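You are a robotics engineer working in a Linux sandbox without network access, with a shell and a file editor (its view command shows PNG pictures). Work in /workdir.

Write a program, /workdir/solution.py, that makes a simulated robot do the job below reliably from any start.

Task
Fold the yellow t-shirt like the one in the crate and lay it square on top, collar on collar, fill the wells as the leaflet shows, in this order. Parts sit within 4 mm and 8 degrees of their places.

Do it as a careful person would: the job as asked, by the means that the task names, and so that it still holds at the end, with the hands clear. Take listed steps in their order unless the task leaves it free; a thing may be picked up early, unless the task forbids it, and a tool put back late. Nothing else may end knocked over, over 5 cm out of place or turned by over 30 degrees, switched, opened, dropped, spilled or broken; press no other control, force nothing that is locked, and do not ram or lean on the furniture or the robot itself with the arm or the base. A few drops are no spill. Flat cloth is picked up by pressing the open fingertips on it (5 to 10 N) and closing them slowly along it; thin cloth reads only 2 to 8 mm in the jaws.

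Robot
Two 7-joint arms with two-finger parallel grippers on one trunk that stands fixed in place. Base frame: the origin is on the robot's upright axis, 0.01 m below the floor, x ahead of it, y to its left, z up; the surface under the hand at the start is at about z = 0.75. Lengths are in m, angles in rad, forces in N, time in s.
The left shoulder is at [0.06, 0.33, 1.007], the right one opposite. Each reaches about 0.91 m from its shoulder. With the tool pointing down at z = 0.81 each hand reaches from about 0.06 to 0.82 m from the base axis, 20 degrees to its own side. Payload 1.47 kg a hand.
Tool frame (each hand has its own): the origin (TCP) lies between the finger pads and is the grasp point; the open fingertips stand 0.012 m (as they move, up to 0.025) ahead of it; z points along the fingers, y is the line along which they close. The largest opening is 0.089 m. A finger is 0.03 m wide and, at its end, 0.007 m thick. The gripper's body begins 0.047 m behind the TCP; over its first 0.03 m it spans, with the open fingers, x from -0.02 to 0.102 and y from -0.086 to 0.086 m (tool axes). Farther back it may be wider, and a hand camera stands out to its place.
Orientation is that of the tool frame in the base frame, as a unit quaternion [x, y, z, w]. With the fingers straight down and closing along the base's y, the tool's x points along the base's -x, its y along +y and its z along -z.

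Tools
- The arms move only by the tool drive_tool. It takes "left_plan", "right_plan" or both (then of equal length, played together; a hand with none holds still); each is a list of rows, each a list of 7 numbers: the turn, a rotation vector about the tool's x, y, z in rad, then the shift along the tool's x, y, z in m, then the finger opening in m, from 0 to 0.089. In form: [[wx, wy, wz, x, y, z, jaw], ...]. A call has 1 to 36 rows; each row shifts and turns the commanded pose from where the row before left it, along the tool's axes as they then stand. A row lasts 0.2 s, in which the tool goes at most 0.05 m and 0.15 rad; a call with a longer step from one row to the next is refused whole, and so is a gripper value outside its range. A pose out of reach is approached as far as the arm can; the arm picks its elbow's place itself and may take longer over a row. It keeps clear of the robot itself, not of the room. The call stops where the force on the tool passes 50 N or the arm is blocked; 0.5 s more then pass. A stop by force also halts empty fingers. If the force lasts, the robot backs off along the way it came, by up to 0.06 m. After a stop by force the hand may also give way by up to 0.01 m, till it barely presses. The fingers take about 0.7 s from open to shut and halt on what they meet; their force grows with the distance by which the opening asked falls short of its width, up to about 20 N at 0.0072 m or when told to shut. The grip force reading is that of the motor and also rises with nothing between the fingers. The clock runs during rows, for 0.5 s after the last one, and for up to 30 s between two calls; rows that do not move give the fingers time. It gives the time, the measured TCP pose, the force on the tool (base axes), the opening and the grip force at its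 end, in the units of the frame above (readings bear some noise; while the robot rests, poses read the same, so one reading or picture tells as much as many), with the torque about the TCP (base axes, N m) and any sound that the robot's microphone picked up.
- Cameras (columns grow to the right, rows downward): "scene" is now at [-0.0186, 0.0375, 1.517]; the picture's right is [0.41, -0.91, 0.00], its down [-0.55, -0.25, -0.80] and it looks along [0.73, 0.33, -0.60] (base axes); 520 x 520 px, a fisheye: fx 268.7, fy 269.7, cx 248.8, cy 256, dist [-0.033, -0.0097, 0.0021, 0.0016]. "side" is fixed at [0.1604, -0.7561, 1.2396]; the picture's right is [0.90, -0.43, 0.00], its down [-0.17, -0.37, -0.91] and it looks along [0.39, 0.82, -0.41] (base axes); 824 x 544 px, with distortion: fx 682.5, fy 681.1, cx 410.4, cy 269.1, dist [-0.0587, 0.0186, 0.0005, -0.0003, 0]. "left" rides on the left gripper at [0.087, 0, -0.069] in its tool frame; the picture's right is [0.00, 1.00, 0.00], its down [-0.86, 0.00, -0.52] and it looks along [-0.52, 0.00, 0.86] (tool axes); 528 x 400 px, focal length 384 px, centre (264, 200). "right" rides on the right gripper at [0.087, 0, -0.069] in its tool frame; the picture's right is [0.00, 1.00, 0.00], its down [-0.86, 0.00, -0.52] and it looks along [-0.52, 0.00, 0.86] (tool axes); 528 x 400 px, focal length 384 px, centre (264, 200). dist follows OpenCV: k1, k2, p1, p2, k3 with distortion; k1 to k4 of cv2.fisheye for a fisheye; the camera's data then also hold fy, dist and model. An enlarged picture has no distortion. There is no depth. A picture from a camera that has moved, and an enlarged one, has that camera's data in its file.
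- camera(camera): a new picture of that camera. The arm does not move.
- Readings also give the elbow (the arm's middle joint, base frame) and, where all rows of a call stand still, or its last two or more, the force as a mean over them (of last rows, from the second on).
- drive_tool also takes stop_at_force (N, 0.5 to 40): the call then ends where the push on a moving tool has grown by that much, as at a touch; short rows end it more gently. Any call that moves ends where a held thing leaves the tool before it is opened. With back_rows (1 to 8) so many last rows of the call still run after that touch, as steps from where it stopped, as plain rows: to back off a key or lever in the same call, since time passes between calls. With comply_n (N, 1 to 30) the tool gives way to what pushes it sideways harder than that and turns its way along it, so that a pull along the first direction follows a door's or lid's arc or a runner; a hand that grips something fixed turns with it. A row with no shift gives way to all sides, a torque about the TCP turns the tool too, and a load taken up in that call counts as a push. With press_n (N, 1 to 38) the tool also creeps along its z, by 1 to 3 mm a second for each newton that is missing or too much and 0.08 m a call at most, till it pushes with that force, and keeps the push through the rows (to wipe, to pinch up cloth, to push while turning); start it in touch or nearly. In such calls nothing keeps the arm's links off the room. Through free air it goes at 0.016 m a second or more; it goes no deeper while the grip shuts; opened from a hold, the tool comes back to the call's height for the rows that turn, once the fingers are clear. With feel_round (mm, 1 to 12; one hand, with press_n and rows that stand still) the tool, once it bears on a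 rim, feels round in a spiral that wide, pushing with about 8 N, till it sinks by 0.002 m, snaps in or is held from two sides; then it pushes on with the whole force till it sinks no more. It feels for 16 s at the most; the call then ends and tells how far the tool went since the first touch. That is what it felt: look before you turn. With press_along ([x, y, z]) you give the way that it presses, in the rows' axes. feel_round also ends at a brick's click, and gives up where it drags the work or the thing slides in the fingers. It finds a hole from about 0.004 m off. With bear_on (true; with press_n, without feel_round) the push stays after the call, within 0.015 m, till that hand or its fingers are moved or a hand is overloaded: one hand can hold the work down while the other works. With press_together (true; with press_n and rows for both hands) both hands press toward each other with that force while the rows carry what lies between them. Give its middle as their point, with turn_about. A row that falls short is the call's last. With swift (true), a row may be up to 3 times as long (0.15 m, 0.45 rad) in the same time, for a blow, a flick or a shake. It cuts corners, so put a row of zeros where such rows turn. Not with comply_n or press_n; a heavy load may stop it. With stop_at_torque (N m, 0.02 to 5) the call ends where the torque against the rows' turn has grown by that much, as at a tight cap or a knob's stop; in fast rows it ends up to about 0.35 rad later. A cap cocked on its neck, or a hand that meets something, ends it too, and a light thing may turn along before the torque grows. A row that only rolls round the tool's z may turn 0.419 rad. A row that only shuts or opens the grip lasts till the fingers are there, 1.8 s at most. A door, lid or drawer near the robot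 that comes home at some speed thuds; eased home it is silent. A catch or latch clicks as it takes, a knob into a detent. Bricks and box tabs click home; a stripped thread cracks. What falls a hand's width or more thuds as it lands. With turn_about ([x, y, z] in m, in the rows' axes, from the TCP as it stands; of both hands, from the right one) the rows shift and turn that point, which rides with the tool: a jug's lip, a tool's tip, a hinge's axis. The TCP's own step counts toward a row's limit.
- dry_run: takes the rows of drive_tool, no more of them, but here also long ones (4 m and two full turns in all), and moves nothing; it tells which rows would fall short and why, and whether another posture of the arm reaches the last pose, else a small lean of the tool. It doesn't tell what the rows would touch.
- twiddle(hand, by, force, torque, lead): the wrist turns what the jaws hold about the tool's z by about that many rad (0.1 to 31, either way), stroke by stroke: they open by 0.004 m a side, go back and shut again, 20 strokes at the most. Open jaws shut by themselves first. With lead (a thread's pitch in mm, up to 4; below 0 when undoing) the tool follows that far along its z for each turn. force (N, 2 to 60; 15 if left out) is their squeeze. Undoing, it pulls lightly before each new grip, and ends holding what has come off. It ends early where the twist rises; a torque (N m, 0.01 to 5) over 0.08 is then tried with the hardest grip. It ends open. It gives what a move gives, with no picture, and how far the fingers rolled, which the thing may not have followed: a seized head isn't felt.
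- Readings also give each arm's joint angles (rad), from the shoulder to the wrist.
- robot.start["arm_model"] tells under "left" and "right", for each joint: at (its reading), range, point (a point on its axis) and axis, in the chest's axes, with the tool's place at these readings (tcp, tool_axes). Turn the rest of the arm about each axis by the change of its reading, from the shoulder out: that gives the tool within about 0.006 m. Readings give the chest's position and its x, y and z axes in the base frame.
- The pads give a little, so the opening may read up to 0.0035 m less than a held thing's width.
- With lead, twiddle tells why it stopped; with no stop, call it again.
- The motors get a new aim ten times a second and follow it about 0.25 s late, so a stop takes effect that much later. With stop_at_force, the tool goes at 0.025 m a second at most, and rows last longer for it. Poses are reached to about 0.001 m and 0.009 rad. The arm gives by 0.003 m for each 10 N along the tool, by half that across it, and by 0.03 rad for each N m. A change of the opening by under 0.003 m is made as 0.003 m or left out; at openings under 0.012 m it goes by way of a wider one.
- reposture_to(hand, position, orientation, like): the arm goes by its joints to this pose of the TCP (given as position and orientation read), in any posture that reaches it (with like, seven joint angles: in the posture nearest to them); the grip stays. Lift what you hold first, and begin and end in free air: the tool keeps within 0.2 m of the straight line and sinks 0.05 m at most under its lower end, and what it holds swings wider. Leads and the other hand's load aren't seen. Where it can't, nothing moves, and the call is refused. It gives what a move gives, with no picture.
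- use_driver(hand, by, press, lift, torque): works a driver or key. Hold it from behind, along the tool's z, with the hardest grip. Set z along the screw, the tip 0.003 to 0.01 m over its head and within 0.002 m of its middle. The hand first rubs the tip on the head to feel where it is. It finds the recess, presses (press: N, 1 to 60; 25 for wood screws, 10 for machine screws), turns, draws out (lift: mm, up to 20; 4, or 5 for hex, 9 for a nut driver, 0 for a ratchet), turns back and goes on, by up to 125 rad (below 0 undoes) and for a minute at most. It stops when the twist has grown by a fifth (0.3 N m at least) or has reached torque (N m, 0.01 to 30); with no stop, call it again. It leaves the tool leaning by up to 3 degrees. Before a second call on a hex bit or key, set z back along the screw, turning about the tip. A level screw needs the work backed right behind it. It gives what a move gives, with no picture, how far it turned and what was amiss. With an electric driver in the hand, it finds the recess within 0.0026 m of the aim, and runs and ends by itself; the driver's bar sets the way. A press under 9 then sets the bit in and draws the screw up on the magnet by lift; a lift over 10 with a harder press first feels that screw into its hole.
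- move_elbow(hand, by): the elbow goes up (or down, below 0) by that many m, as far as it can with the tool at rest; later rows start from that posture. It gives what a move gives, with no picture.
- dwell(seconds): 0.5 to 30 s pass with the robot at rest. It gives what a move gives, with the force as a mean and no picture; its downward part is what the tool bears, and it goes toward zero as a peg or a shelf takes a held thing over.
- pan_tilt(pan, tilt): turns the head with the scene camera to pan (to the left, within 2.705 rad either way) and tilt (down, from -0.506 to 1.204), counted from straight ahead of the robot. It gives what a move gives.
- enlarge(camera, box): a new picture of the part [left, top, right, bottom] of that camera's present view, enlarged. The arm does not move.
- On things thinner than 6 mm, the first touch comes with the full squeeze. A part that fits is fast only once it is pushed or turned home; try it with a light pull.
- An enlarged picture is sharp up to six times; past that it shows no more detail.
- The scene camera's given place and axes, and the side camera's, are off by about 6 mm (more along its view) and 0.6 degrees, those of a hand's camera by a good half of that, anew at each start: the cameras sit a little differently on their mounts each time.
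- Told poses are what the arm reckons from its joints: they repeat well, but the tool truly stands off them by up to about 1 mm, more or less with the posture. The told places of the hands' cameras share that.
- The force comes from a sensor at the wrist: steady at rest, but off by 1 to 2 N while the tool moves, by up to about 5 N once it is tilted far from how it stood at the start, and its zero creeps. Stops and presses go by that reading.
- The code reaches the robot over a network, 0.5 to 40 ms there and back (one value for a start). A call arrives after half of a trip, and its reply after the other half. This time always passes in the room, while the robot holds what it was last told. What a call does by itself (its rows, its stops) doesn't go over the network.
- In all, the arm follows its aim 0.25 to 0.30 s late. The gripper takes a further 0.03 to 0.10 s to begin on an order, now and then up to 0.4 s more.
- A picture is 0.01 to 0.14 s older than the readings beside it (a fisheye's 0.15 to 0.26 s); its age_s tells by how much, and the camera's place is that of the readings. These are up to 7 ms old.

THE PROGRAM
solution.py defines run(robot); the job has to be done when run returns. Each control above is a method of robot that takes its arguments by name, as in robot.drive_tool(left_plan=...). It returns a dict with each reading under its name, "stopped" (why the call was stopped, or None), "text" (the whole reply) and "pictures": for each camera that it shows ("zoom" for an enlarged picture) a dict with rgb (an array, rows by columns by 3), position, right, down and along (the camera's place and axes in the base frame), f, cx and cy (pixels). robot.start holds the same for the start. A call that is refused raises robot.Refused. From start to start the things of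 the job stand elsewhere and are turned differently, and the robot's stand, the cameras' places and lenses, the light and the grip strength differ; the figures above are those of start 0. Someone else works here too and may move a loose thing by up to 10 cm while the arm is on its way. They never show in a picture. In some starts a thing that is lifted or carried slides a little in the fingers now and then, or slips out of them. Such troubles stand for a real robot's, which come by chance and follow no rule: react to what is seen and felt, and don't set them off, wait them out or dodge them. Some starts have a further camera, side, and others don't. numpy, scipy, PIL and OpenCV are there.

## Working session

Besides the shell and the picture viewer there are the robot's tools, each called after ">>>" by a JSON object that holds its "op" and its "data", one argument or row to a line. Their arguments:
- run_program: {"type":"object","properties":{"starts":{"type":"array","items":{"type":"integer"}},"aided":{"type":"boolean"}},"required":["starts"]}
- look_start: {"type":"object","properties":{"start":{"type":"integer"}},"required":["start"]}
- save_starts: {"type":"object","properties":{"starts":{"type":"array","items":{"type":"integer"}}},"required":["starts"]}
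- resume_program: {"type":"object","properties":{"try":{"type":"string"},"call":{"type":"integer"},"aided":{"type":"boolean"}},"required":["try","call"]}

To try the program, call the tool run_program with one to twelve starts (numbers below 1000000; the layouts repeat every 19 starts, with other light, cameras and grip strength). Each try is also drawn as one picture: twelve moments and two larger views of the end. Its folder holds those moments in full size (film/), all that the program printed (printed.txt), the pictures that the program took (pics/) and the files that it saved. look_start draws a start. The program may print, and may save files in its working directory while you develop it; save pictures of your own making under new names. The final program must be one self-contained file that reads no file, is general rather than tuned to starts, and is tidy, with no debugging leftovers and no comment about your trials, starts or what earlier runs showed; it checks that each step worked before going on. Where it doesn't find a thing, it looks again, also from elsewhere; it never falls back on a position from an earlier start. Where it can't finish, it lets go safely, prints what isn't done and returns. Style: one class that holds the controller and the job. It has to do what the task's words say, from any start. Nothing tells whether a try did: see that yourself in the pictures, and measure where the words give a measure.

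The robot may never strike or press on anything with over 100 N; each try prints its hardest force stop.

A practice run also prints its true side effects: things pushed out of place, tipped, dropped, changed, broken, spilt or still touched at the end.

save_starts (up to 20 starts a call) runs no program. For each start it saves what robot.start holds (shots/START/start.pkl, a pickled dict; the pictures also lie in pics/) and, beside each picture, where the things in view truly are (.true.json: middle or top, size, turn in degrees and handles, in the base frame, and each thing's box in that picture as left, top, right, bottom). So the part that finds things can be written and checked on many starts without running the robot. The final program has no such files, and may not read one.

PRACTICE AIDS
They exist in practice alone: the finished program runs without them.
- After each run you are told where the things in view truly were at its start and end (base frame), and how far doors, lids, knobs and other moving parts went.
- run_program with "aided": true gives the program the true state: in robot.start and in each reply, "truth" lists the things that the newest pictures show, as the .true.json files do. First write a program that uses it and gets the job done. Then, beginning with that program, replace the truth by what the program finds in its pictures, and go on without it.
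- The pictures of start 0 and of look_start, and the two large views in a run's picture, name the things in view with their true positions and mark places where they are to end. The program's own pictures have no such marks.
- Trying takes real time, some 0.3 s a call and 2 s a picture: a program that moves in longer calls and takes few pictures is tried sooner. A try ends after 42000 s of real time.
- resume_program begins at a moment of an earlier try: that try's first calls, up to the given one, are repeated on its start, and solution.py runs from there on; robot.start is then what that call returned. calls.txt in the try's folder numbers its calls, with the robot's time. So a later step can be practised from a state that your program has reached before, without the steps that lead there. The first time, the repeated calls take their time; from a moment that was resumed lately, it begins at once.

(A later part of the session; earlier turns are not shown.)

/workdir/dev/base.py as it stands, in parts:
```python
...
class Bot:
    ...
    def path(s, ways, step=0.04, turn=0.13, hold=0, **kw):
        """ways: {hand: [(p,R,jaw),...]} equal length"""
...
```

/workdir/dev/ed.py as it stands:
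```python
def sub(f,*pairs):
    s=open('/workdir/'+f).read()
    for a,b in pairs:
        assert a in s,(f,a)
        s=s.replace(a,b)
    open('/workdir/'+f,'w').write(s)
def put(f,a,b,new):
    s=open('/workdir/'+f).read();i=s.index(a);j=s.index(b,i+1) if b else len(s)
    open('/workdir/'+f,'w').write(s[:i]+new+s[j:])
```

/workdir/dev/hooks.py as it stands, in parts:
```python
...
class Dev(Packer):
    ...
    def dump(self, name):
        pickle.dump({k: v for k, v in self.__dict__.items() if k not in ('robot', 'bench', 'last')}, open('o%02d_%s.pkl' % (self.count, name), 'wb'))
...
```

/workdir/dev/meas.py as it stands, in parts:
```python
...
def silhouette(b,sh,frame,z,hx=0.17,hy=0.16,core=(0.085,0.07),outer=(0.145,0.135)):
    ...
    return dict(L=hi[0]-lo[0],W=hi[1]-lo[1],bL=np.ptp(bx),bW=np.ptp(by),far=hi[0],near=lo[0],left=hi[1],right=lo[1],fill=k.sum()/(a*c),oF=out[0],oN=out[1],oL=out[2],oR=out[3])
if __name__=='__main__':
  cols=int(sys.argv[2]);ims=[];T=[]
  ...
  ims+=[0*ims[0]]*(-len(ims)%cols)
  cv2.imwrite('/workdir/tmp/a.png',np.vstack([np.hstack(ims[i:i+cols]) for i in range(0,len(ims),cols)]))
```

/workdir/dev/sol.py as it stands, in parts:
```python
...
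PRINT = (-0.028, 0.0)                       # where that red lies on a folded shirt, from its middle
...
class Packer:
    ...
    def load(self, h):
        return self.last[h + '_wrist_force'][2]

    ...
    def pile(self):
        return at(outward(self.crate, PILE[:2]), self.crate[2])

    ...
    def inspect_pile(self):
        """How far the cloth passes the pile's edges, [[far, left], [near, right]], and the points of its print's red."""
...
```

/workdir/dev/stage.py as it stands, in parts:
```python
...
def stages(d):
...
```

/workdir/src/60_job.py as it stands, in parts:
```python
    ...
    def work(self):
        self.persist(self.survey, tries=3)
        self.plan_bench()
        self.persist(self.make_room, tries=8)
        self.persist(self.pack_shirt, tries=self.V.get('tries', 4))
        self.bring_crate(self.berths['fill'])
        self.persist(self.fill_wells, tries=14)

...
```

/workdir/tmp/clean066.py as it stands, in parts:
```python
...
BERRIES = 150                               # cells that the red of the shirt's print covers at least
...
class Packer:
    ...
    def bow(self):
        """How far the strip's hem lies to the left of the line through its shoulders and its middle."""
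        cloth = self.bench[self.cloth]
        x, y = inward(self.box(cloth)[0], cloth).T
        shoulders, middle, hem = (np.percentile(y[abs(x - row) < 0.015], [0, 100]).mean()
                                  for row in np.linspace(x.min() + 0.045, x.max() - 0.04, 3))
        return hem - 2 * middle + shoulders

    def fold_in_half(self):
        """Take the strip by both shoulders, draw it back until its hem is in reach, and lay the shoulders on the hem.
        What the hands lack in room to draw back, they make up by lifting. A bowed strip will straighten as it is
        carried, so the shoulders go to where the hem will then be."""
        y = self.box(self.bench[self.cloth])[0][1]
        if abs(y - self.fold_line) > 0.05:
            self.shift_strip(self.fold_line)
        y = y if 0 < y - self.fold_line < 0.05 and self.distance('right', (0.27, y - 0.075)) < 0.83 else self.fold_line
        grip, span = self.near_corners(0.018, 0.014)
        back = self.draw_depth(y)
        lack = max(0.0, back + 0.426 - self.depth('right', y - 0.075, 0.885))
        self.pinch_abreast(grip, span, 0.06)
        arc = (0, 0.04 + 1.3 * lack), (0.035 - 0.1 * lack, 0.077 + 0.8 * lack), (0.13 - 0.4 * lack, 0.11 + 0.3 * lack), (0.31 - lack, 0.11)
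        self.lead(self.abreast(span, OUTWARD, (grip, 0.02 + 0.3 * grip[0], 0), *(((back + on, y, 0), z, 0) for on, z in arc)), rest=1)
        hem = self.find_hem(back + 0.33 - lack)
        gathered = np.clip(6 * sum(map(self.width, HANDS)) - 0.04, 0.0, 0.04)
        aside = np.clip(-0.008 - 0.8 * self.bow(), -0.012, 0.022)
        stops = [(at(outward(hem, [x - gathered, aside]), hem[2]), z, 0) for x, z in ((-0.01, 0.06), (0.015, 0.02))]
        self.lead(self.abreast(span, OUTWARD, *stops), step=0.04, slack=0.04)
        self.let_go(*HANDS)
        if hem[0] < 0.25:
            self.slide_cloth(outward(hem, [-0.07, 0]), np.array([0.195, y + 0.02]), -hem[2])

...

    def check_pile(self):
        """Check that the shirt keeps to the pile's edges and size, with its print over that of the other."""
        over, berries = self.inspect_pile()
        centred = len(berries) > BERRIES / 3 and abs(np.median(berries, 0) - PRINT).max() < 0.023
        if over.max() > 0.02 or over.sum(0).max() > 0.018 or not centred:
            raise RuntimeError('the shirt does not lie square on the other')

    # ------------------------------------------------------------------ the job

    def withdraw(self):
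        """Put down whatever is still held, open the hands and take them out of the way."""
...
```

```bash
cd /workdir && sed -n '1,/def find_hem/p' src/40_clothsee.py; cat dev/insp.py | head -50
```

```text
    # ------------------------------------------------------------------ seeing the shirt

    def cloth_in(self, shots):
        """Mask of the largest piece of shirt that the pictures show on the bench, or None. Glare beside yellow counts as yellow."""
        votes, count, places = 0.0, 0.0, at(self.bench, 0.005)
        for shot in shots:
            tint = colours(cv2.GaussianBlur(shot['rgb'], (0, 0), 0.8))
            yellow, glare = (self.sample(shot, tint[name].astype(np.float32), places) for name in ('yellow', 'glare'))
            seen = self.sample(shot, self.unhidden(shot), places) > 0.99
            votes = votes + seen * (yellow + glare * (cv2.blur(yellow, (41, 41)) > 0.05) * (self.bench[..., 0] < HEM))
            count = count + seen
        mask = (votes > 0.6 * count) & (self.bench[..., 0] > 0) & (beyond(self.crate, CRATE[2:], self.bench) > 0.012)
        pieces = blobs(cv2.morphologyEx(mask.astype(np.uint8), cv2.MORPH_OPEN, disc(1)))
        return binary_fill_holes(pieces[0]) if pieces and pieces[0].sum() * CELL ** 2 > 0.012 else None

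    def observe(self, middle, distance=0.6):
        """Map the shirt on the bench from two sides. Gives the points that it covers."""
        aims = [np.add(middle, [0, side * 0.2 * distance]) for side in (1, -1)]
        self.shots = [self.look('left', aim, distance, -self.bearing('left', aim)) for aim in aims]
        cloth = self.cloth_in(self.shots)
        if cloth is None:
            raise RuntimeError('the shirt is nowhere in sight')
        self.cloth = cloth
        return self.bench[cloth]

    def print_shows(self, point):
        """Whether the head sees the shirt's print near a point."""
        point = self.axes.apply(point) + self.origin
        way = point - [0, 0, 1.52]
        self.robot.pan_tilt(pan=heading(way), tilt=float(np.arctan2(-way[2], norm(way[:2]))))
        shot = self.robot.enlarge(camera='scene', box=[205, 205, 305, 305])['pictures']['zoom']
        v = np.array([shot['right'], shot['down'], shot['along']]) @ (point - shot['position'])
        tint = colours(cv2.GaussianBlur(shot['rgb'], (0, 0), 1.5))
        near = norm((np.argwhere(tint['red'] | tint['green'])[:, ::-1] - [shot['cx'], shot['cy']]) * v[2] / shot['f'] - v[:2]) < 0.07
        self.note('print', near.sum() * (v[2] / shot['f']) ** 2 * 1e4)
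        return near.sum() * (v[2] / shot['f']) ** 2 > 0.0001

    def tints(self, places, plain):
        """Where among places the last pictures show the shirt's yellow and its print's red, going by a plain part of it.
        Where the sun bleaches the picture, yellow cannot be told from wood and is left out."""
        rgb = np.array([cv2.GaussianBlur(self.sample(shot, shot['rgb'], places), (0, 0), 1) for shot in self.shots])
        seen = np.array([cv2.erode(self.sample(shot, self.unhidden(shot), places), disc(3)) > 0.99 for shot in self.shots])
        yellow, red = (np.log(rgb + 4.0) @ weights for weights in ([-1.5, 2.5, -1], [1, -1.2, 0.2]))
        clear = seen & (rgb[..., 2] < 160)
        return (((yellow > np.median([0.37, *yellow[plain & clear]]) - 0.2) & clear).any(0),
                ((red > np.median(red[plain & seen]) + 0.24) & seen).any(0))

    def face_up(self):
        """Whether the last pictures show the print on the shirt."""
        inner = cv2.erode(self.cloth.astype(np.uint8), disc(10)) > 0
        return self.tints(at(self.bench, 0.005), inner)[1][inner].sum() > BERRIES

    def find_packet(self):
        """The frame of the folded shirt."""
        self.folded = False
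        cloth = self.observe((0.16, self.fold_line), 0.45)
        frame, (length, width) = self.box(cloth)
        self.note('PACKET', frame, length, width, len(cloth) * CELL ** 2 / length / width)
        if not (0.204 < length < 0.27 and 0.181 < width < 0.24) or len(cloth) * CELL ** 2 < 0.82 * length * width:
            raise RuntimeError('the halves do not lie on each other')
        self.folded = True
        return frame

    def inspect_pile(self):
        """How far the cloth passes the pile's edges, [[far, left], [near, right]], and the points of its print's red."""
        pile, z, XY = self.pile(), PILE_TOP + 0.014, grid([-0.22, -0.22], [0.22, 0.22], CELL)
        self.shots = [self.look(self.nearer(pile), pile[:2], 0.45, turn, 0.0, z) for turn in (0.6, -0.6)]
        yellow, red = self.tints(at(outward(pile, XY), z), norm(XY) < 0.09)
        yellow |= beyond(np.zeros(3), PILE[2:], XY) < -0.01
        cloth = XY[blobs(cv2.morphologyEx(yellow.astype(np.uint8), cv2.MORPH_OPEN, disc(2)))[0]]
        berries = XY[red & (norm(XY) < 0.08)]
        over = np.array([cloth.max(0), -cloth.min(0)]) - np.divide(PILE[2:], 2) - 1.5 * CELL
        self.note('OVER', over.ravel(), len(berries) * CELL ** 2, np.median(berries, 0))
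        return over, berries

    def find_hem(self, limit):
"""insp.py RUNGLOB : the program's own pile measure beside the careful one"""
import sys
sys.path.insert(0,'/workdir/dev')
from meas import *
D=[]
for pat in sys.argv[1].split(','):
  for d in sorted(glob.glob('/workdir/runs/'+pat)):
    st=stages(d)
    if not st: continue
    b,obs,pk,sh=st;it=iter(sh)
    im,k,P=silhouette(b,sh,b.pile(),0.036);M=measures(k,P)
    b.note=lambda *a:0;b.look=lambda *a,**k: next(it)
    over,ber=b.inspect_pile()
    D.append(1000*(over.sum(0)-[M['L']-0.244,M['W']-0.215]))
    print(d[-4:],np.round(1000*over.ravel()),np.round(1000*over.sum(0)),'careful',round(1000*M['L'])-244,round(1000*M['W'])-215,'berries',len(ber),np.round(1000*np.median(ber,0)))
print(np.mean(D,0),np.std(D,0))
```

```bash
cd /workdir && cat > tmp/q.py <<'E'
import sys
sys.path.insert(0,'/workdir/dev')
from meas import *
OWN={o['d']:o for o in pickle.load(open('/workdir/tmp/collar_all.pkl','rb'))}
def one(d):
    cv2.setNumThreads(1)
    st=stages(d)
    if not st: return None
    b,obs,pk,sh=st;it=iter(sh)
    im,k,P=silhouette(b,sh,b.pile(),0.036)
    b.note=lambda *a:0;b.look=lambda *a,**k: next(it)
    over,ber=b.inspect_pile();m=np.median(ber,0)
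    return d[-4:],1000*(m[1]-(over[0,1]-over[1,1])/2),1000*(m[0]-PRINT[0]-(over[0,0]-over[1,0])/2),1000*over.ravel(),1000*(m-PRINT),np.ascontiguousarray(im[::-1,::-1,::-1])
if __name__=='__main__':
    from multiprocessing import Pool
    D=[d for p in '062 063 064 066'.split() for d in sorted(glob.glob('/workdir/runs/'+p+'_*'))]
    Rs=sorted([r for r in Pool(2).map(one,D,1) if r],key=lambda r:r[1]);pickle.dump(Rs,open('/workdir/tmp/own.pkl','wb'))
    for r in Rs: print(r[0],round(r[1]),'collar',round(1000*OWN[r[0]]['own']),'x',round(r[2]),np.round(r[3]).astype(int),np.round(r[4]).astype(int))
    ims=[]
    for r in Rs[:6]+Rs[-6:]:
        cv2.putText(r[5],'%s %d'%(r[0],r[1]),(3,16),0,0.6,(255,0,255),2);ims.append(r[5])
    cv2.imwrite('/workdir/tmp/a.png',np.vstack([np.hstack(ims[i:i+6]) for i in (0,6)]))
E
python tmp/q.py
```

```text
3038 -17 collar -17 x -22 [ 7 -6 -9 -1] [-14 -20]
3049 -13 collar -19 x -1 [ -5 -10  -7  -1] [  0 -18]
3040 -11 collar -12 x -5 [-9 -2  1 -9] [-10  -8]
3061 -10 collar -20 x -19 [ 7  6 -5  5] [-13 -10]
3057 -9 collar -5 x 5 [ 1  2 -5 -1] [ 8 -8]
3076 -9 collar -9 x -6 [ -7 -10 -11 -15] [-4 -7]
3052 -8 collar -1 x -2 [-11  -8   1  -1] [ -8 -12]
3066 -8 collar -8 x -15 [ 7  6 -3  5] [-10  -8]
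3067 -7 collar -4 x 4 [-5  4 -5  1] [ 4 -6]
3070 -7 collar -13 x -8 [-13  -2  -5  11] [-12 -14]
3074 -7 collar -7 x 5 [  1 -10  -5  -9] [ 8 -8]
3046 -6 collar -13 x -1 [-3  0 -9  9] [  2 -11]
3055 -6 collar -4 x -13 [ 3 -2 -7 -3] [-8 -6]
3059 -6 collar 0 x 1 [-7 -2 -5 -7] [ 0 -4]
3047 -5 collar -6 x -13 [  5 -14 -13  -1] [ -4 -12]
7072 -4 collar -11 x -18 [ -3 -14 -11  -7] [-14  -8]
3058 -2 collar 3 x 5 [-1  6 -7 -7] [8 4]
3068 -2 collar -9 x 1 [  1 -10  -9   1] [ 6 -8]
7129 -2 collar -4 x 7 [ -9 -14  -7  -7] [ 6 -6]
3043 -1 collar -10 x 2 [ 1  2 -9 11] [ 7 -6]
3062 -1 collar 19 x -1 [ 3 -6 -7 -5] [ 4 -2]
3079 -1 collar -3 x -4 [ -1   2 -13   7] [ 2 -4]
3073 0 collar -3 x -3 [-13  -4  -3  15] [ -8 -10]
3080 0 collar -7 x 3 [ -3 -12  -9   7] [  6 -10]
3064 1 collar -5 x 0 [ 1  2 -3 -9] [2 6]
3069 1 collar -3 x 1 [  1   4  -1 -11] [2 8]
3075 1 collar 0 x -12 [ -1 -12  -5   1] [-10  -6]
3039 2 collar -7 x 5 [ -5   2 -11   5] [8 0]
3041 2 collar -9 x 3 [-11  -2   3  17] [-4 -8]
3045 2 collar 4 x 4 [-1  2 -1  1] [4 2]
3065 3 collar 13 x 1 [-5 14  1 -1] [-2 10]
3071 3 collar 7 x 2 [-9 -6 -3 -5] [-1  2]
3048 4 collar 16 x -1 [-15   2  11   9] [-14   0]
3060 4 collar 1 x -4 [-1 -6 -1 -7] [-4  4]
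3072 4 collar 13 x 5 [-5  0 -7 -1] [6 4]
3037 5 collar 5 x 8 [-1  8 -1 -3] [ 8 10]
3042 5 collar 4 x -8 [ -3  -6 -11   3] [-4  0]
3051 5 collar 24 x -10 [ 1  4 -3 13] [-8  0]
3044 6 collar 11 x -6 [ -5  -2 -13  -3] [-2  6]
3050 6 collar 19 x -4 [ -5 -10  -5  -3] [-4  2]
3053 8 collar 10 x 0 [-3  4  1 11] [-2  4]
3054 9 collar 10 x -1 [-3  0 -5  9] [0 4]
3077 9 collar 17 x 11 [-1  2 -7  7] [14  6]
3036 10 collar 13 x 3 [-3  4 -5 -1] [ 4 12]
3056 11 collar 17 x 1 [ 1  6 -9  3] [ 6 12]
3078 14 collar 17 x 7 [ 1 -6 -9 13] [12  4]
```

```bash
cd /workdir && cat > tmp/e.py <<'E'
import sys; sys.path.insert(0,'dev')
from ed import *
sub('src/45_cloth.py',("np.clip(-0.008 - 0.8 * self.bow(), -0.012, 0.022)","np.clip(0.1 * hem[2] - 0.56 * self.bow() - 0.01, -0.016, 0.024)"))
put('src/45_cloth.py','    def check_pile(self):',None,'''    def check_pile(self):
        """Check that the shirt keeps to the pile's edges and size, with its print over that of the other.
        The print's place within the shirt's own outline tells whether the lower half sticks out."""
        over, berries = self.inspect_pile()
        self.end()
        off = np.median(berries, 0) - PRINT if len(berries) > BERRIES / 3 else np.ones(2)
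        uneven = abs(off - (over[0] - over[1]) / 2) > (0.017, 0.012)
        if over.max() > 0.02 or over.sum(0).max() > 0.018 or abs(off).max() > 0.023 or uneven.any():
            raise RuntimeError('the shirt does not lie square on the other')
''')
sub('src/60_job.py',("self.V.get('tries', 4)","self.V.get('tries', 6)"))
E
python tmp/e.py && sh mk.sh && python dev/strip.py && cp solution.py tmp/clean067.py && diff tmp/clean066.py solution.py
```

```text
1730 lines, widest 149
1546c1546
<         aside = np.clip(-0.008 - 0.8 * self.bow(), -0.012, 0.022)
---
>         aside = np.clip(0.1 * hem[2] - 0.56 * self.bow() - 0.01, -0.016, 0.024)
1600c1600,1601
<         """Check that the shirt keeps to the pile's edges and size, with its print over that of the other."""
---
>         """Check that the shirt keeps to the pile's edges and size, with its print over that of the other.
>         The print's place within the shirt's own outline tells whether the lower half sticks out."""
1602,1603c1603,1605
<         centred = len(berries) > BERRIES / 3 and abs(np.median(berries, 0) - PRINT).max() < 0.023
<         if over.max() > 0.02 or over.sum(0).max() > 0.018 or not centred:
---
>         off = np.median(berries, 0) - PRINT if len(berries) > BERRIES / 3 else np.ones(2)
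>         uneven = abs(off - (over[0] - over[1]) / 2) > (0.017, 0.012)
>         if over.max() > 0.02 or over.sum(0).max() > 0.018 or abs(off).max() > 0.023 or uneven.any():
1713c1715
<         self.persist(self.pack_shirt, tries=4)
---
>         self.persist(self.pack_shirt, tries=6)
```

>>> {"op": "run_program", "data": {
  "starts": [3081,3082,3083,3084,3085,3086,3087,3088,3089,3090,3091,3092]
}}

```text
start 3081: the program ran to its end; ended at 1006 s after 690 calls; force stops 0; side effects: none; picture: runs/067_start3081/film.png
truly, at the start (base frame, m): yellow t-shirt middle [0.744, 0.413, 0.759], its own corners (two of the hem, then the upper outer ends) [[0.687, 0.395, 0.738], [0.718, 0.439, 0.735], [0.75, 0.378, 0.734], [0.757, 0.558, 0.74]], the middle of its top edge [0.787, 0.447, 0.735], 20% lying open; coffee tin middle [0.545, -0.289, 0.78], turned 40.0 degrees; honey jar middle [0.542, 0.006, 0.765], turned -80.0 degrees; nut tin middle [0.617, -0.496, 0.761], turned 163.0 degrees; soap carton middle [0.553, -0.129, 0.768], turned -69.0 degrees; folded yellow t-shirt middle [0.76, -0.182, 0.751], turned -91.0 degrees; gift crate middle [0.762, -0.231, 0.751], turned -91.0 degrees
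truly, at the end (base frame, m): yellow t-shirt middle [0.725, -0.163, 0.773], its own corners (two of the hem, then the upper outer ends) [[0.838, -0.115, 0.771], [0.779, -0.168, 0.77], [0.767, -0.119, 0.766], [0.738, -0.169, 0.775]], the middle of its top edge [0.836, -0.159, 0.768], 27% lying open; coffee tin middle [0.625, -0.356, 0.788], turned 40.0 degrees; honey jar middle [0.699, -0.357, 0.773], turned -50.0 degrees; nut tin middle [0.771, -0.356, 0.769], turned -132.0 degrees; soap carton middle [0.844, -0.357, 0.776], turned -180.0 degrees
Trying again: stopped in row 7 (right hand): the held thing left the tool; the commanded pose is now the measured one
Trying again: stopped in row 5 (right hand): the held thing left the tool; the commanded pose is now the measured one
The crate is packed.

start 3082: the program ran to its end; ended at 3552 s after 2246 calls; force stops 0; side effects: none; picture: runs/067_start3082/film.png
truly, at the start (base frame, m): yellow t-shirt middle [0.252, 0.736, 0.774], its own corners (two of the hem, then the upper outer ends) [[0.214, 0.69, 0.754], [0.215, 0.744, 0.75], [0.276, 0.712, 0.749], [0.181, 0.864, 0.755]], the middle of its top edge [0.269, 0.789, 0.75], 20% lying open; coffee tin middle [0.815, 0.014, 0.795], turned 116.0 degrees; honey jar middle [0.475, 0.403, 0.78], turned 33.0 degrees; nut tin middle [0.612, 0.112, 0.776], turned 122.0 degrees; soap carton middle [0.434, 0.317, 0.783], turned 46.0 degrees; folded yellow t-shirt middle [0.695, 0.355, 0.766], turned -51.0 degrees; gift crate middle [0.728, 0.318, 0.766], turned -50.0 degrees
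truly, at the end (base frame, m): yellow t-shirt middle [0.664, 0.331, 0.79], its own corners (two of the hem, then the upper outer ends) [[0.692, 0.482, 0.78], [0.742, 0.364, 0.788], [0.664, 0.399, 0.784], [0.683, 0.306, 0.786]], the middle of its top edge [0.76, 0.407, 0.778], 28% lying open; coffee tin middle [0.709, 0.132, 0.803], turned 118.0 degrees; honey jar middle [0.765, 0.178, 0.788], turned 51.0 degrees; nut tin middle [0.819, 0.224, 0.784], turned 141.0 degrees; soap carton middle [0.874, 0.27, 0.791], turned 40.0 degrees
Trying again: the fingers do not get round the coffee tin
Trying again: the right arm falls short
Trying again: the shirt does not come to lie flat
Trying again: the soap carton does not go into its well
The crate is packed.

start 3083: the program ran to its end; ended at 856 s after 550 calls; force stops 0; side effects: none; picture: runs/067_start3083/film.png
truly, at the start (base frame, m): yellow t-shirt middle [0.538, 0.395, 0.775], its own corners (two of the hem, then the upper outer ends) [[0.483, 0.374, 0.754], [0.511, 0.419, 0.75], [0.547, 0.361, 0.749], [0.542, 0.541, 0.755]], the middle of its top edge [0.58, 0.431, 0.75], 21% lying open; coffee tin middle [0.506, -0.328, 0.796], turned 65.0 degrees; honey jar middle [0.484, -0.128, 0.781], turned -164.0 degrees; nut tin middle [0.595, -0.529, 0.776], turned 84.0 degrees; soap carton middle [0.477, -0.244, 0.783], turned -68.0 degrees
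truly, at the end (base frame, m): yellow t-shirt middle [0.695, -0.228, 0.79], its own corners (two of the hem, then the upper outer ends) [[0.802, -0.219, 0.793], [0.794, -0.236, 0.791], [0.713, -0.201, 0.79], [0.71, -0.281, 0.792]], the middle of its top edge [0.801, -0.207, 0.799], 25% lying open; coffee tin middle [0.616, -0.413, 0.804], turned 50.0 degrees; honey jar middle [0.687, -0.408, 0.789], turned 151.0 degrees; nut tin middle [0.759, -0.403, 0.784], turned 99.0 degrees; soap carton middle [0.832, -0.399, 0.791], turned 3.0 degrees
The crate is packed.

start 3084: the program ran to its end; ended at 946 s after 617 calls; force stops 0; side effects: none; picture: runs/067_start3084/film.png
truly, at the start (base frame, m): yellow t-shirt middle [0.707, 0.258, 0.776], its own corners (two of the hem, then the upper outer ends) [[0.65, 0.239, 0.755], [0.679, 0.284, 0.751], [0.714, 0.224, 0.751], [0.714, 0.404, 0.757]], the middle of its top edge [0.749, 0.294, 0.751], 20% lying open; coffee tin middle [0.548, -0.483, 0.797], turned -23.0 degrees; honey jar middle [0.667, -0.151, 0.782], turned -42.0 degrees; nut tin middle [0.555, -0.688, 0.777], turned 153.0 degrees; soap carton middle [0.566, -0.401, 0.784], turned -131.0 degrees
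truly, at the end (base frame, m): yellow t-shirt middle [0.722, -0.382, 0.792], its own corners (two of the hem, then the upper outer ends) [[0.787, -0.379, 0.789], [0.774, -0.384, 0.793], [0.722, -0.334, 0.787], [0.759, -0.438, 0.793]], the middle of its top edge [0.853, -0.402, 0.779], 27% lying open; coffee tin middle [0.63, -0.567, 0.805], turned -22.0 degrees; honey jar middle [0.702, -0.567, 0.79], turned -72.0 degrees; nut tin middle [0.774, -0.568, 0.785], turned 169.0 degrees; soap carton middle [0.847, -0.569, 0.792], turned 179.0 degrees
The crate is packed.

start 3085: the program ran to its end; ended at 814 s after 549 calls; force stops 0; side effects: none; picture: runs/067_start3085/film.png
truly, at the start (base frame, m): yellow t-shirt middle [0.672, 0.414, 0.771], its own corners (two of the hem, then the upper outer ends) [[0.614, 0.402, 0.751], [0.648, 0.443, 0.747], [0.676, 0.38, 0.746], [0.697, 0.558, 0.752]], the middle of its top edge [0.718, 0.445, 0.747], 20% lying open; coffee tin middle [0.489, -0.328, 0.793], turned -93.0 degrees; honey jar middle [0.54, 0.057, 0.778], turned 136.0 degrees; nut tin middle [0.514, -0.475, 0.773], turned -77.0 degrees; soap carton middle [0.506, -0.25, 0.78], turned 104.0 degrees; gift crate middle [0.719, -0.21, 0.763], turned -88.0 degrees; folded yellow t-shirt middle [0.714, -0.161, 0.763], turned -88.0 degrees
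truly, at the end (base frame, m): yellow t-shirt middle [0.708, -0.157, 0.788], its own corners (two of the hem, then the upper outer ends) [[0.825, -0.128, 0.787], [0.787, -0.172, 0.784], [0.734, -0.154, 0.778], [0.724, -0.206, 0.793]], the middle of its top edge [0.824, -0.143, 0.788], 25% lying open; coffee tin middle [0.617, -0.345, 0.801], turned -107.0 degrees; honey jar middle [0.689, -0.342, 0.786], turned 93.0 degrees; nut tin middle [0.76, -0.339, 0.781], turned -63.0 degrees; soap carton middle [0.833, -0.335, 0.788], turned -178.0 degrees
Trying again: the honey jar is not in the fingers
The crate is packed.

start 3086: the program ran to its end; ended at 1437 s after 923 calls; force stops 0; side effects: none; picture: runs/067_start3086/film.png
truly, at the start (base frame, m): yellow t-shirt middle [0.677, 0.432, 0.775], its own corners (two of the hem, then the upper outer ends) [[0.619, 0.421, 0.754], [0.654, 0.462, 0.75], [0.68, 0.398, 0.75], [0.706, 0.576, 0.756]], the middle of its top edge [0.724, 0.462, 0.75], 20% lying open; coffee tin middle [0.507, -0.034, 0.796], turned 165.0 degrees; honey jar middle [0.474, -0.312, 0.781], turned 176.0 degrees; nut tin middle [0.489, -0.451, 0.777], turned 61.0 degrees; soap carton middle [0.504, -0.11, 0.784], turned -134.0 degrees
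truly, at the end (base frame, m): yellow t-shirt middle [0.688, -0.151, 0.792], its own corners (two of the hem, then the upper outer ends) [[0.782, -0.144, 0.798], [0.729, -0.222, 0.802], [0.737, -0.134, 0.785], [0.717, -0.209, 0.804]], the middle of its top edge [0.8, -0.144, 0.793], 24% lying open; coffee tin middle [0.594, -0.33, 0.804], turned 136.0 degrees; honey jar middle [0.667, -0.332, 0.789], turned 131.0 degrees; nut tin middle [0.739, -0.333, 0.785], turned 77.0 degrees; soap carton middle [0.812, -0.335, 0.792], turned 179.0 degrees
Trying again: the halves do not lie on each other
The crate is packed.

start 3087: the program ran to its end; ended at 1011 s after 663 calls; force stops 0; side effects: none; picture: runs/067_start3087/film.png
truly, at the start (base frame, m): yellow t-shirt middle [0.637, 0.626, 0.765], its own corners (two of the hem, then the upper outer ends) [[0.583, 0.601, 0.744], [0.608, 0.649, 0.74], [0.648, 0.593, 0.739], [0.632, 0.772, 0.745]], the middle of its top edge [0.676, 0.665, 0.74], 21% lying open; coffee tin middle [0.424, -0.133, 0.786], turned 98.0 degrees; honey jar middle [0.449, 0.153, 0.771], turned 46.0 degrees; nut tin middle [0.531, -0.368, 0.766], turned -81.0 degrees; soap carton middle [0.481, 0.053, 0.773], turned 53.0 degrees
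truly, at the end (base frame, m): yellow t-shirt middle [0.665, -0.024, 0.78], its own corners (two of the hem, then the upper outer ends) [[0.76, -0.006, 0.772], [0.742, -0.043, 0.777], [0.682, 0.012, 0.772], [0.673, -0.052, 0.785]], the middle of its top edge [0.786, -0.04, 0.772], 26% lying open; coffee tin middle [0.561, -0.195, 0.794], turned 82.0 degrees; honey jar middle [0.632, -0.199, 0.779], turned 1.0 degrees; nut tin middle [0.705, -0.204, 0.774], turned -67.0 degrees; soap carton middle [0.778, -0.208, 0.781], turned -4.0 degrees
Trying again: the soap carton does not go into its well
The crate is packed.

start 3088: the program ran to its end; ended at 797 s after 511 calls; force stops 0; side effects: none; picture: runs/067_start3088/film.png
truly, at the start (base frame, m): yellow t-shirt middle [0.598, 0.34, 0.759], its own corners (two of the hem, then the upper outer ends) [[0.54, 0.328, 0.738], [0.575, 0.369, 0.734], [0.601, 0.306, 0.734], [0.625, 0.484, 0.74]], the middle of its top edge [0.645, 0.37, 0.734], 20% lying open; coffee tin middle [0.541, 0.022, 0.78], turned 136.0 degrees; honey jar middle [0.464, -0.098, 0.765], turned 161.0 degrees; nut tin middle [0.53, -0.49, 0.761], turned -131.0 degrees; soap carton middle [0.524, -0.183, 0.768], turned 22.0 degrees
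truly, at the end (base frame, m): yellow t-shirt middle [0.706, -0.175, 0.774], its own corners (two of the hem, then the upper outer ends) [[0.801, -0.149, 0.779], [0.806, -0.215, 0.776], [0.711, -0.135, 0.771], [0.733, -0.23, 0.775]], the middle of its top edge [0.822, -0.173, 0.771], 26% lying open; coffee tin middle [0.627, -0.36, 0.788], turned 105.0 degrees; honey jar middle [0.698, -0.357, 0.773], turned 127.0 degrees; nut tin middle [0.77, -0.353, 0.769], turned -116.0 degrees; soap carton middle [0.842, -0.35, 0.776], turned 3.0 degrees
The crate is packed.

start 3089: the program ran to its end; ended at 994 s after 665 calls; force stops 0; side effects: none; picture: runs/067_start3089/film.png
truly, at the start (base frame, m): yellow t-shirt middle [0.705, 0.412, 0.768], its own corners (two of the hem, then the upper outer ends) [[0.645, 0.411, 0.747], [0.687, 0.445, 0.743], [0.702, 0.378, 0.743], [0.758, 0.549, 0.749]], the middle of its top edge [0.757, 0.433, 0.743], 20% lying open; coffee tin middle [0.44, -0.295, 0.789], turned 148.0 degrees; honey jar middle [0.51, 0.01, 0.774], turned 116.0 degrees; nut tin middle [0.447, -0.385, 0.77], turned 163.0 degrees; soap carton middle [0.498, -0.098, 0.777], turned 44.0 degrees; folded yellow t-shirt middle [0.703, -0.184, 0.76], turned -94.0 degrees; gift crate middle [0.703, -0.234, 0.76], turned -94.0 degrees
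truly, at the end (base frame, m): yellow t-shirt middle [0.689, -0.185, 0.783], its own corners (two of the hem, then the upper outer ends) [[0.786, -0.172, 0.786], [0.781, -0.228, 0.784], [0.736, -0.129, 0.78], [0.709, -0.234, 0.784]], the middle of its top edge [0.808, -0.187, 0.775], 26% lying open; coffee tin middle [0.588, -0.357, 0.797], turned 134.0 degrees; honey jar middle [0.659, -0.361, 0.782], turned 54.0 degrees; nut tin middle [0.731, -0.366, 0.778], turned -179.0 degrees; soap carton middle [0.805, -0.37, 0.785], turned -3.0 degrees
Trying again: the fingers do not get round the nut tin
Trying again: the soap carton does not go into its well
The crate is packed.

start 3090: the program ran to its end; ended at 784 s after 544 calls; force stops 0; side effects: none; picture: runs/067_start3090/film.png
truly, at the start (base frame, m): yellow t-shirt middle [0.618, 0.437, 0.767], its own corners (two of the hem, then the upper outer ends) [[0.559, 0.428, 0.746], [0.597, 0.467, 0.742], [0.619, 0.402, 0.741], [0.654, 0.578, 0.747]], the middle of its top edge [0.667, 0.463, 0.742], 20% lying open; coffee tin middle [0.539, -0.23, 0.788], turned -155.0 degrees; honey jar middle [0.549, -0.112, 0.773], turned 104.0 degrees; nut tin middle [0.532, -0.397, 0.768], turned -76.0 degrees; soap carton middle [0.554, -0.036, 0.775], turned 80.0 degrees; gift crate middle [0.748, -0.157, 0.758], turned -90.0 degrees; folded yellow t-shirt middle [0.744, -0.108, 0.759], turned -90.0 degrees
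truly, at the end (base frame, m): yellow t-shirt middle [0.735, -0.112, 0.782], its own corners (two of the hem, then the upper outer ends) [[0.844, -0.095, 0.775], [0.824, -0.117, 0.782], [0.742, -0.092, 0.787], [0.732, -0.155, 0.783]], the middle of its top edge [0.85, -0.119, 0.777], 25% lying open; coffee tin middle [0.641, -0.288, 0.796], turned -169.0 degrees; honey jar middle [0.713, -0.288, 0.781], turned 74.0 degrees; nut tin middle [0.785, -0.287, 0.776], turned -76.0 degrees; soap carton middle [0.859, -0.287, 0.783], turned 0.0 degrees
The crate is packed.

start 3091: the program ran to its end; ended at 1011 s after 664 calls; force stops 0; side effects: none; picture: runs/067_start3091/film.png
truly, at the start (base frame, m): yellow t-shirt middle [0.77, 0.308, 0.77], its own corners (two of the hem, then the upper outer ends) [[0.71, 0.304, 0.749], [0.75, 0.34, 0.745], [0.768, 0.273, 0.744], [0.814, 0.447, 0.75]], the middle of its top edge [0.82, 0.332, 0.745], 21% lying open; coffee tin middle [0.565, -0.256, 0.791], turned -179.0 degrees; honey jar middle [0.544, -0.14, 0.776], turned -75.0 degrees; nut tin middle [0.51, -0.395, 0.771], turned -109.0 degrees; soap carton middle [0.561, -0.034, 0.778], turned 100.0 degrees
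truly, at the end (base frame, m): yellow t-shirt middle [0.749, -0.239, 0.787], its own corners (two of the hem, then the upper outer ends) [[0.834, -0.226, 0.782], [0.811, -0.258, 0.788], [0.748, -0.235, 0.79], [0.765, -0.27, 0.791]], the middle of its top edge [0.878, -0.251, 0.773], 27% lying open; coffee tin middle [0.641, -0.404, 0.799], turned 165.0 degrees; honey jar middle [0.712, -0.411, 0.784], turned -106.0 degrees; nut tin middle [0.784, -0.418, 0.779], turned -109.0 degrees; soap carton middle [0.857, -0.426, 0.786], turned -6.0 degrees
The crate is packed.

start 3092: the program ran to its end; ended at 748 s after 509 calls; force stops 0; side effects: none; picture: runs/067_start3092/film.png
truly, at the start (base frame, m): yellow t-shirt middle [0.624, 0.377, 0.768], its own corners (two of the hem, then the upper outer ends) [[0.581, 0.337, 0.747], [0.589, 0.39, 0.743], [0.645, 0.349, 0.742], [0.572, 0.514, 0.749]], the middle of its top edge [0.648, 0.427, 0.743], 20% lying open; coffee tin middle [0.472, -0.267, 0.789], turned 8.0 degrees; honey jar middle [0.559, 0.149, 0.774], turned 93.0 degrees; nut tin middle [0.564, -0.444, 0.769], turned 86.0 degrees; soap carton middle [0.476, -0.149, 0.776], turned 85.0 degrees; folded yellow t-shirt middle [0.709, -0.148, 0.76], turned -93.0 degrees; gift crate middle [0.71, -0.198, 0.759], turned -92.0 degrees
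truly, at the end (base frame, m): yellow t-shirt middle [0.703, -0.15, 0.783], its own corners (two of the hem, then the upper outer ends) [[0.803, -0.113, 0.779], [0.78, -0.188, 0.778], [0.774, -0.114, 0.778], [0.744, -0.186, 0.783]], the middle of its top edge [0.82, -0.15, 0.775], 27% lying open; coffee tin middle [0.598, -0.323, 0.797], turned -7.0 degrees; honey jar middle [0.67, -0.326, 0.782], turned 48.0 degrees; nut tin middle [0.741, -0.329, 0.777], turned 100.0 degrees; soap carton middle [0.815, -0.332, 0.784], turned -2.0 degrees
The crate is packed.
```

```bash
cd /workdir && python dev/collar.py '067_*' 12 && python dev/meas.py '067_*' 6
```

```text
             W   own    cy    cx    cs    pW gturn shear  midL  midR  hemy  hemt   bow sturn    sy
 3081  3   235     7    19   117   296   212   -41    -6   110  -104    20    46    11   -40    20
 3082  4   235   -18   -12   121   259   199   -13    -8    95  -104    -0   -37   nan    30    17
 3083  5   218    23    25   115   242   188    15    -6    93   -97     0    33   -15   100     8
 3084  6   226   -24   -26   134   208   208   -76    -2   103   -96   -10   -22    11   -80     0
 3085  7   216     8    11   120   265   188    30   -11    88  -103   -10   -23   -26     0     3
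 3086  8   213     6     8   107   269   186   -30     4   102   -89    17   -41   -11    20    17
 3087  9   222    -6    -4   112   268   201   -20    -5   101   -98    22   143     3   -60    54
 3088 10   221    -9   -10   109   238   199   -24    -2   106   -99     2    37    10   -70     1
 3089 11   222    12     9   114   223   189    17   -11    95   -95     8     4   -22    40    23
 3090 12   214    -6   -13   113   250   193   -23    -9   100   -86    15    37     0    70    28
 3091 13   222     2    -5   120   292   193    34    -8    91   -94    37    71     2    10    34
 3092 14   234    10     5   120   290   190   -14   -10    92   -89    38    56    -3    50    30
          L     W    bL    bW   far  near  left right  fill    oF    oN    oL    oR    sW s-.15 s-.05  s.03   s.1   s.2    pL    pW
 3081   243   235   230   224   126  -117   129  -106   914    11     2     9     2   188   184   192   184   166   136   231   212
 3082   242   235   227   217   121  -121   124  -111   885    11     4    15     3   181   154   180   180   180     0   242   199
 3083   245   218   233   212   119  -126   111  -107   920     9     3     2     4   178   170   183   175   157   135   224   188
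 3084   258   226   241   204   132  -126   111  -115   868    13     4    15     7   197   163   191   205   201   167   234   208
 3085   247   216   231   209   130  -117   111  -105   900    12     4     5     2   176   178   176   168   150   140   236   188
 3086   237   213   230   204   113  -124   109  -104   930     5     2     5     4   180   184   178   166   166   146   230   186
 3087   251   222   237   211   122  -129   113  -109   917    11     3     6     5   180   173   183   181   165   140   241   201
 3088   251   221   238   209   120  -131   110  -111   921    10     3     7     5   182   167   183   189   167   149   233   199
 3089   251   222   236   208   123  -128   108  -114   901    12     3     5     9   183   184   188   176   170   148   237   189
 3090   259   214   230   201   129  -130   100  -114   860    16    13     3    10   185   163   187   191   173   139   235   193
 3091   255   222   240   212   128  -127   104  -118   908    10     5     5     5   176   170   182   172   162   138   245   193
 3092   247   235   230   220   124  -123   113  -122   891    12     5     9     6   184   176   189   185   160   134   225   190
 mean   249   223   234   211   124  -125   112  -111   901    11     4     7     5   183   172   184   181   168   131   234   195
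   sd     6     8     4     6     5     4     7     5    21     2     3     4     2     6     9     5    10    12    40     6     8
```

View /workdir/tmp/a.png

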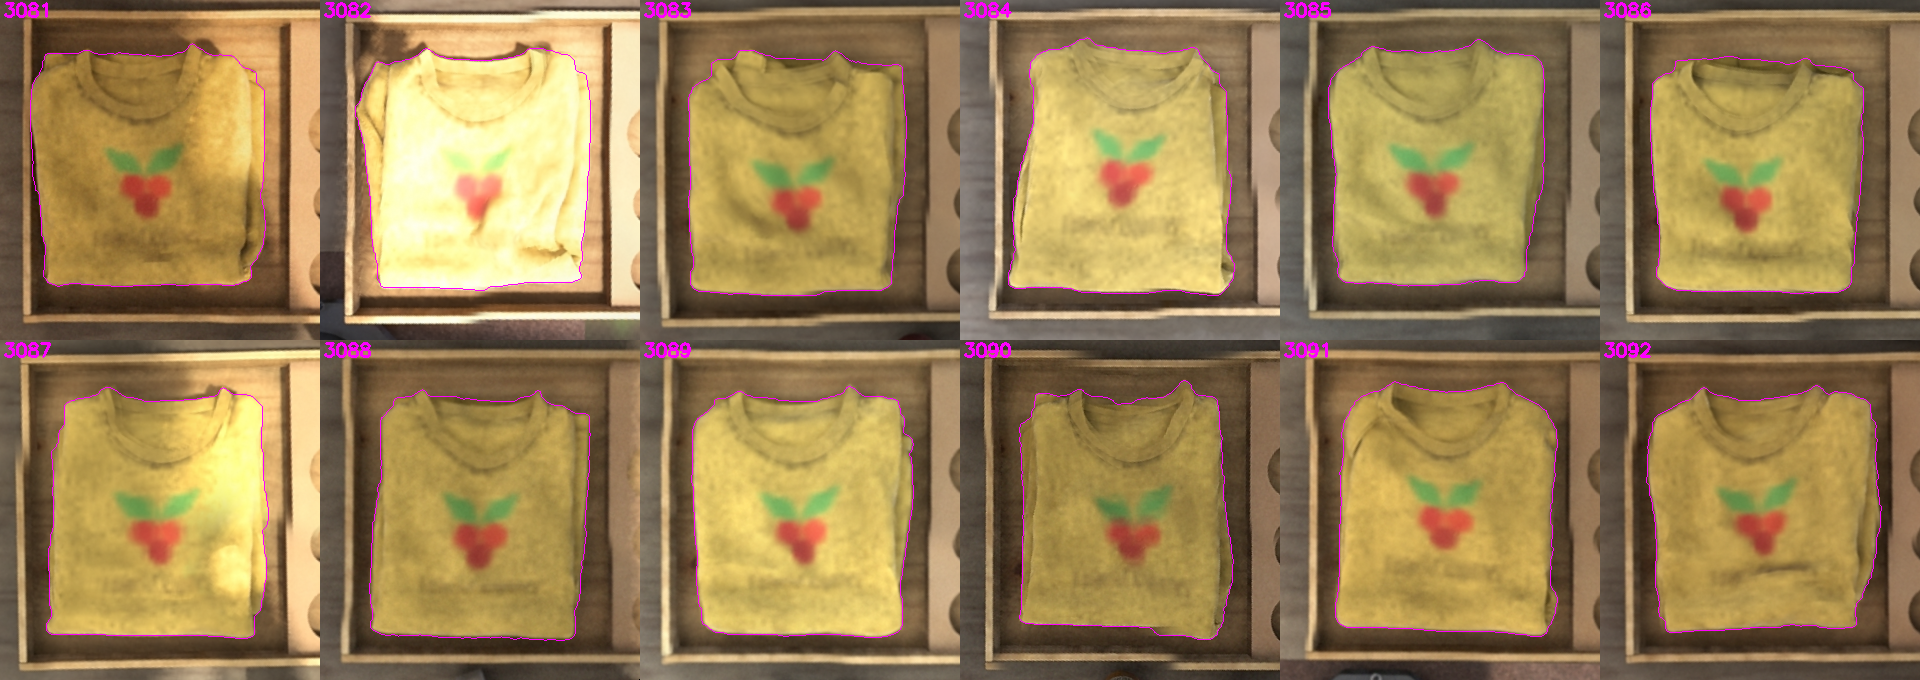

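```bash
cd /workdir && python dev/fin.py '067_*' 4; cmp solution.py runs/067_start3092/solution.py && echo same; grep -n "^class \|^def \|^import\|^from" solution.py; grep -n -i "open(\|pickle\|imwrite\|imread\|truth\|\.note\|debug\|trial\|start [0-9]\|TODO" solution.py; grep -n "print(" solution.py; python -m pyflakes solution.py 2>&1 | head; python - <<'E'
import re,ast
s=open('/workdir/solution.py').read();t=ast.parse(s)
names=[n.name for n in ast.walk(t) if isinstance(n,ast.FunctionDef)]+[x.id for n in t.body if isinstance(n,ast.Assign) for g in n.targets for x in ast.walk(g) if isinstance(x,ast.Name)]
print('unused:',[n for n in set(names) if len(re.findall(r'\b'+n+r'\b',s))<2])
E
tail -22 solution.py; grep -il "thud" runs/067_*/calls.txt runs/067_*/printed.txt
```

```text
same
2:from collections import namedtuple
3:from itertools import chain, cycle, islice, pairwise, product
5:import cv2
6:import numpy as np
7:from scipy.ndimage import binary_fill_holes, maximum_filter1d
8:from scipy.optimize import least_squares, minimize
9:from scipy.spatial.transform import Rotation
44:def unit(v):
49:def norm(v):
53:def heading(v):
57:def ray(angle):
61:def wrap(angle, period=2 * np.pi):
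65:def at(xy, z):
71:def outward(frame, points):
77:def inward(frame, points):
82:def tilt(lean, toward):
87:def tool(yaw, lean=0.0):
92:def grid(low, high, cell):
97:def disc(radius):
101:def blobs(mask):
107:def lightness(rgb):
113:def colours(rgb):
129:def outline(*shapes):
144:def beyond(frame, size, points):
153:class Packer:
1729:def run(robot):
1323:    def brush_open(self, frame):
1394:                    self.brush_open(frame)
1641:                print('Trying again:', trouble)
1724:                print('Stopped:', trouble)
1726:        print('Not packed: ' + ', '.join(missing) if missing else 'The crate is packed.')
python3.13: No module named pyflakes
unused: ['__init__']
                    raise RuntimeError('the %s does not sit in its well' % name)

    def work(self):
        self.persist(self.survey, tries=3)
        self.plan_bench()
        self.persist(self.make_room, tries=8)
        self.persist(self.pack_shirt, tries=6)
        self.bring_crate(self.berths['fill'])
        self.persist(self.fill_wells, tries=14)

    def run(self):
        for step in self.work, self.withdraw, self.return_crate, self.withdraw:
            try:
                step()
            except (RuntimeError, self.robot.Refused) as trouble:
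                print('Stopped:', trouble)
        missing = [name for name in ('shirt', *PARTS) if name not in self.done]
        print('Not packed: ' + ', '.join(missing) if missing else 'The crate is packed.')


def run(robot):
    Packer(robot).run()
```

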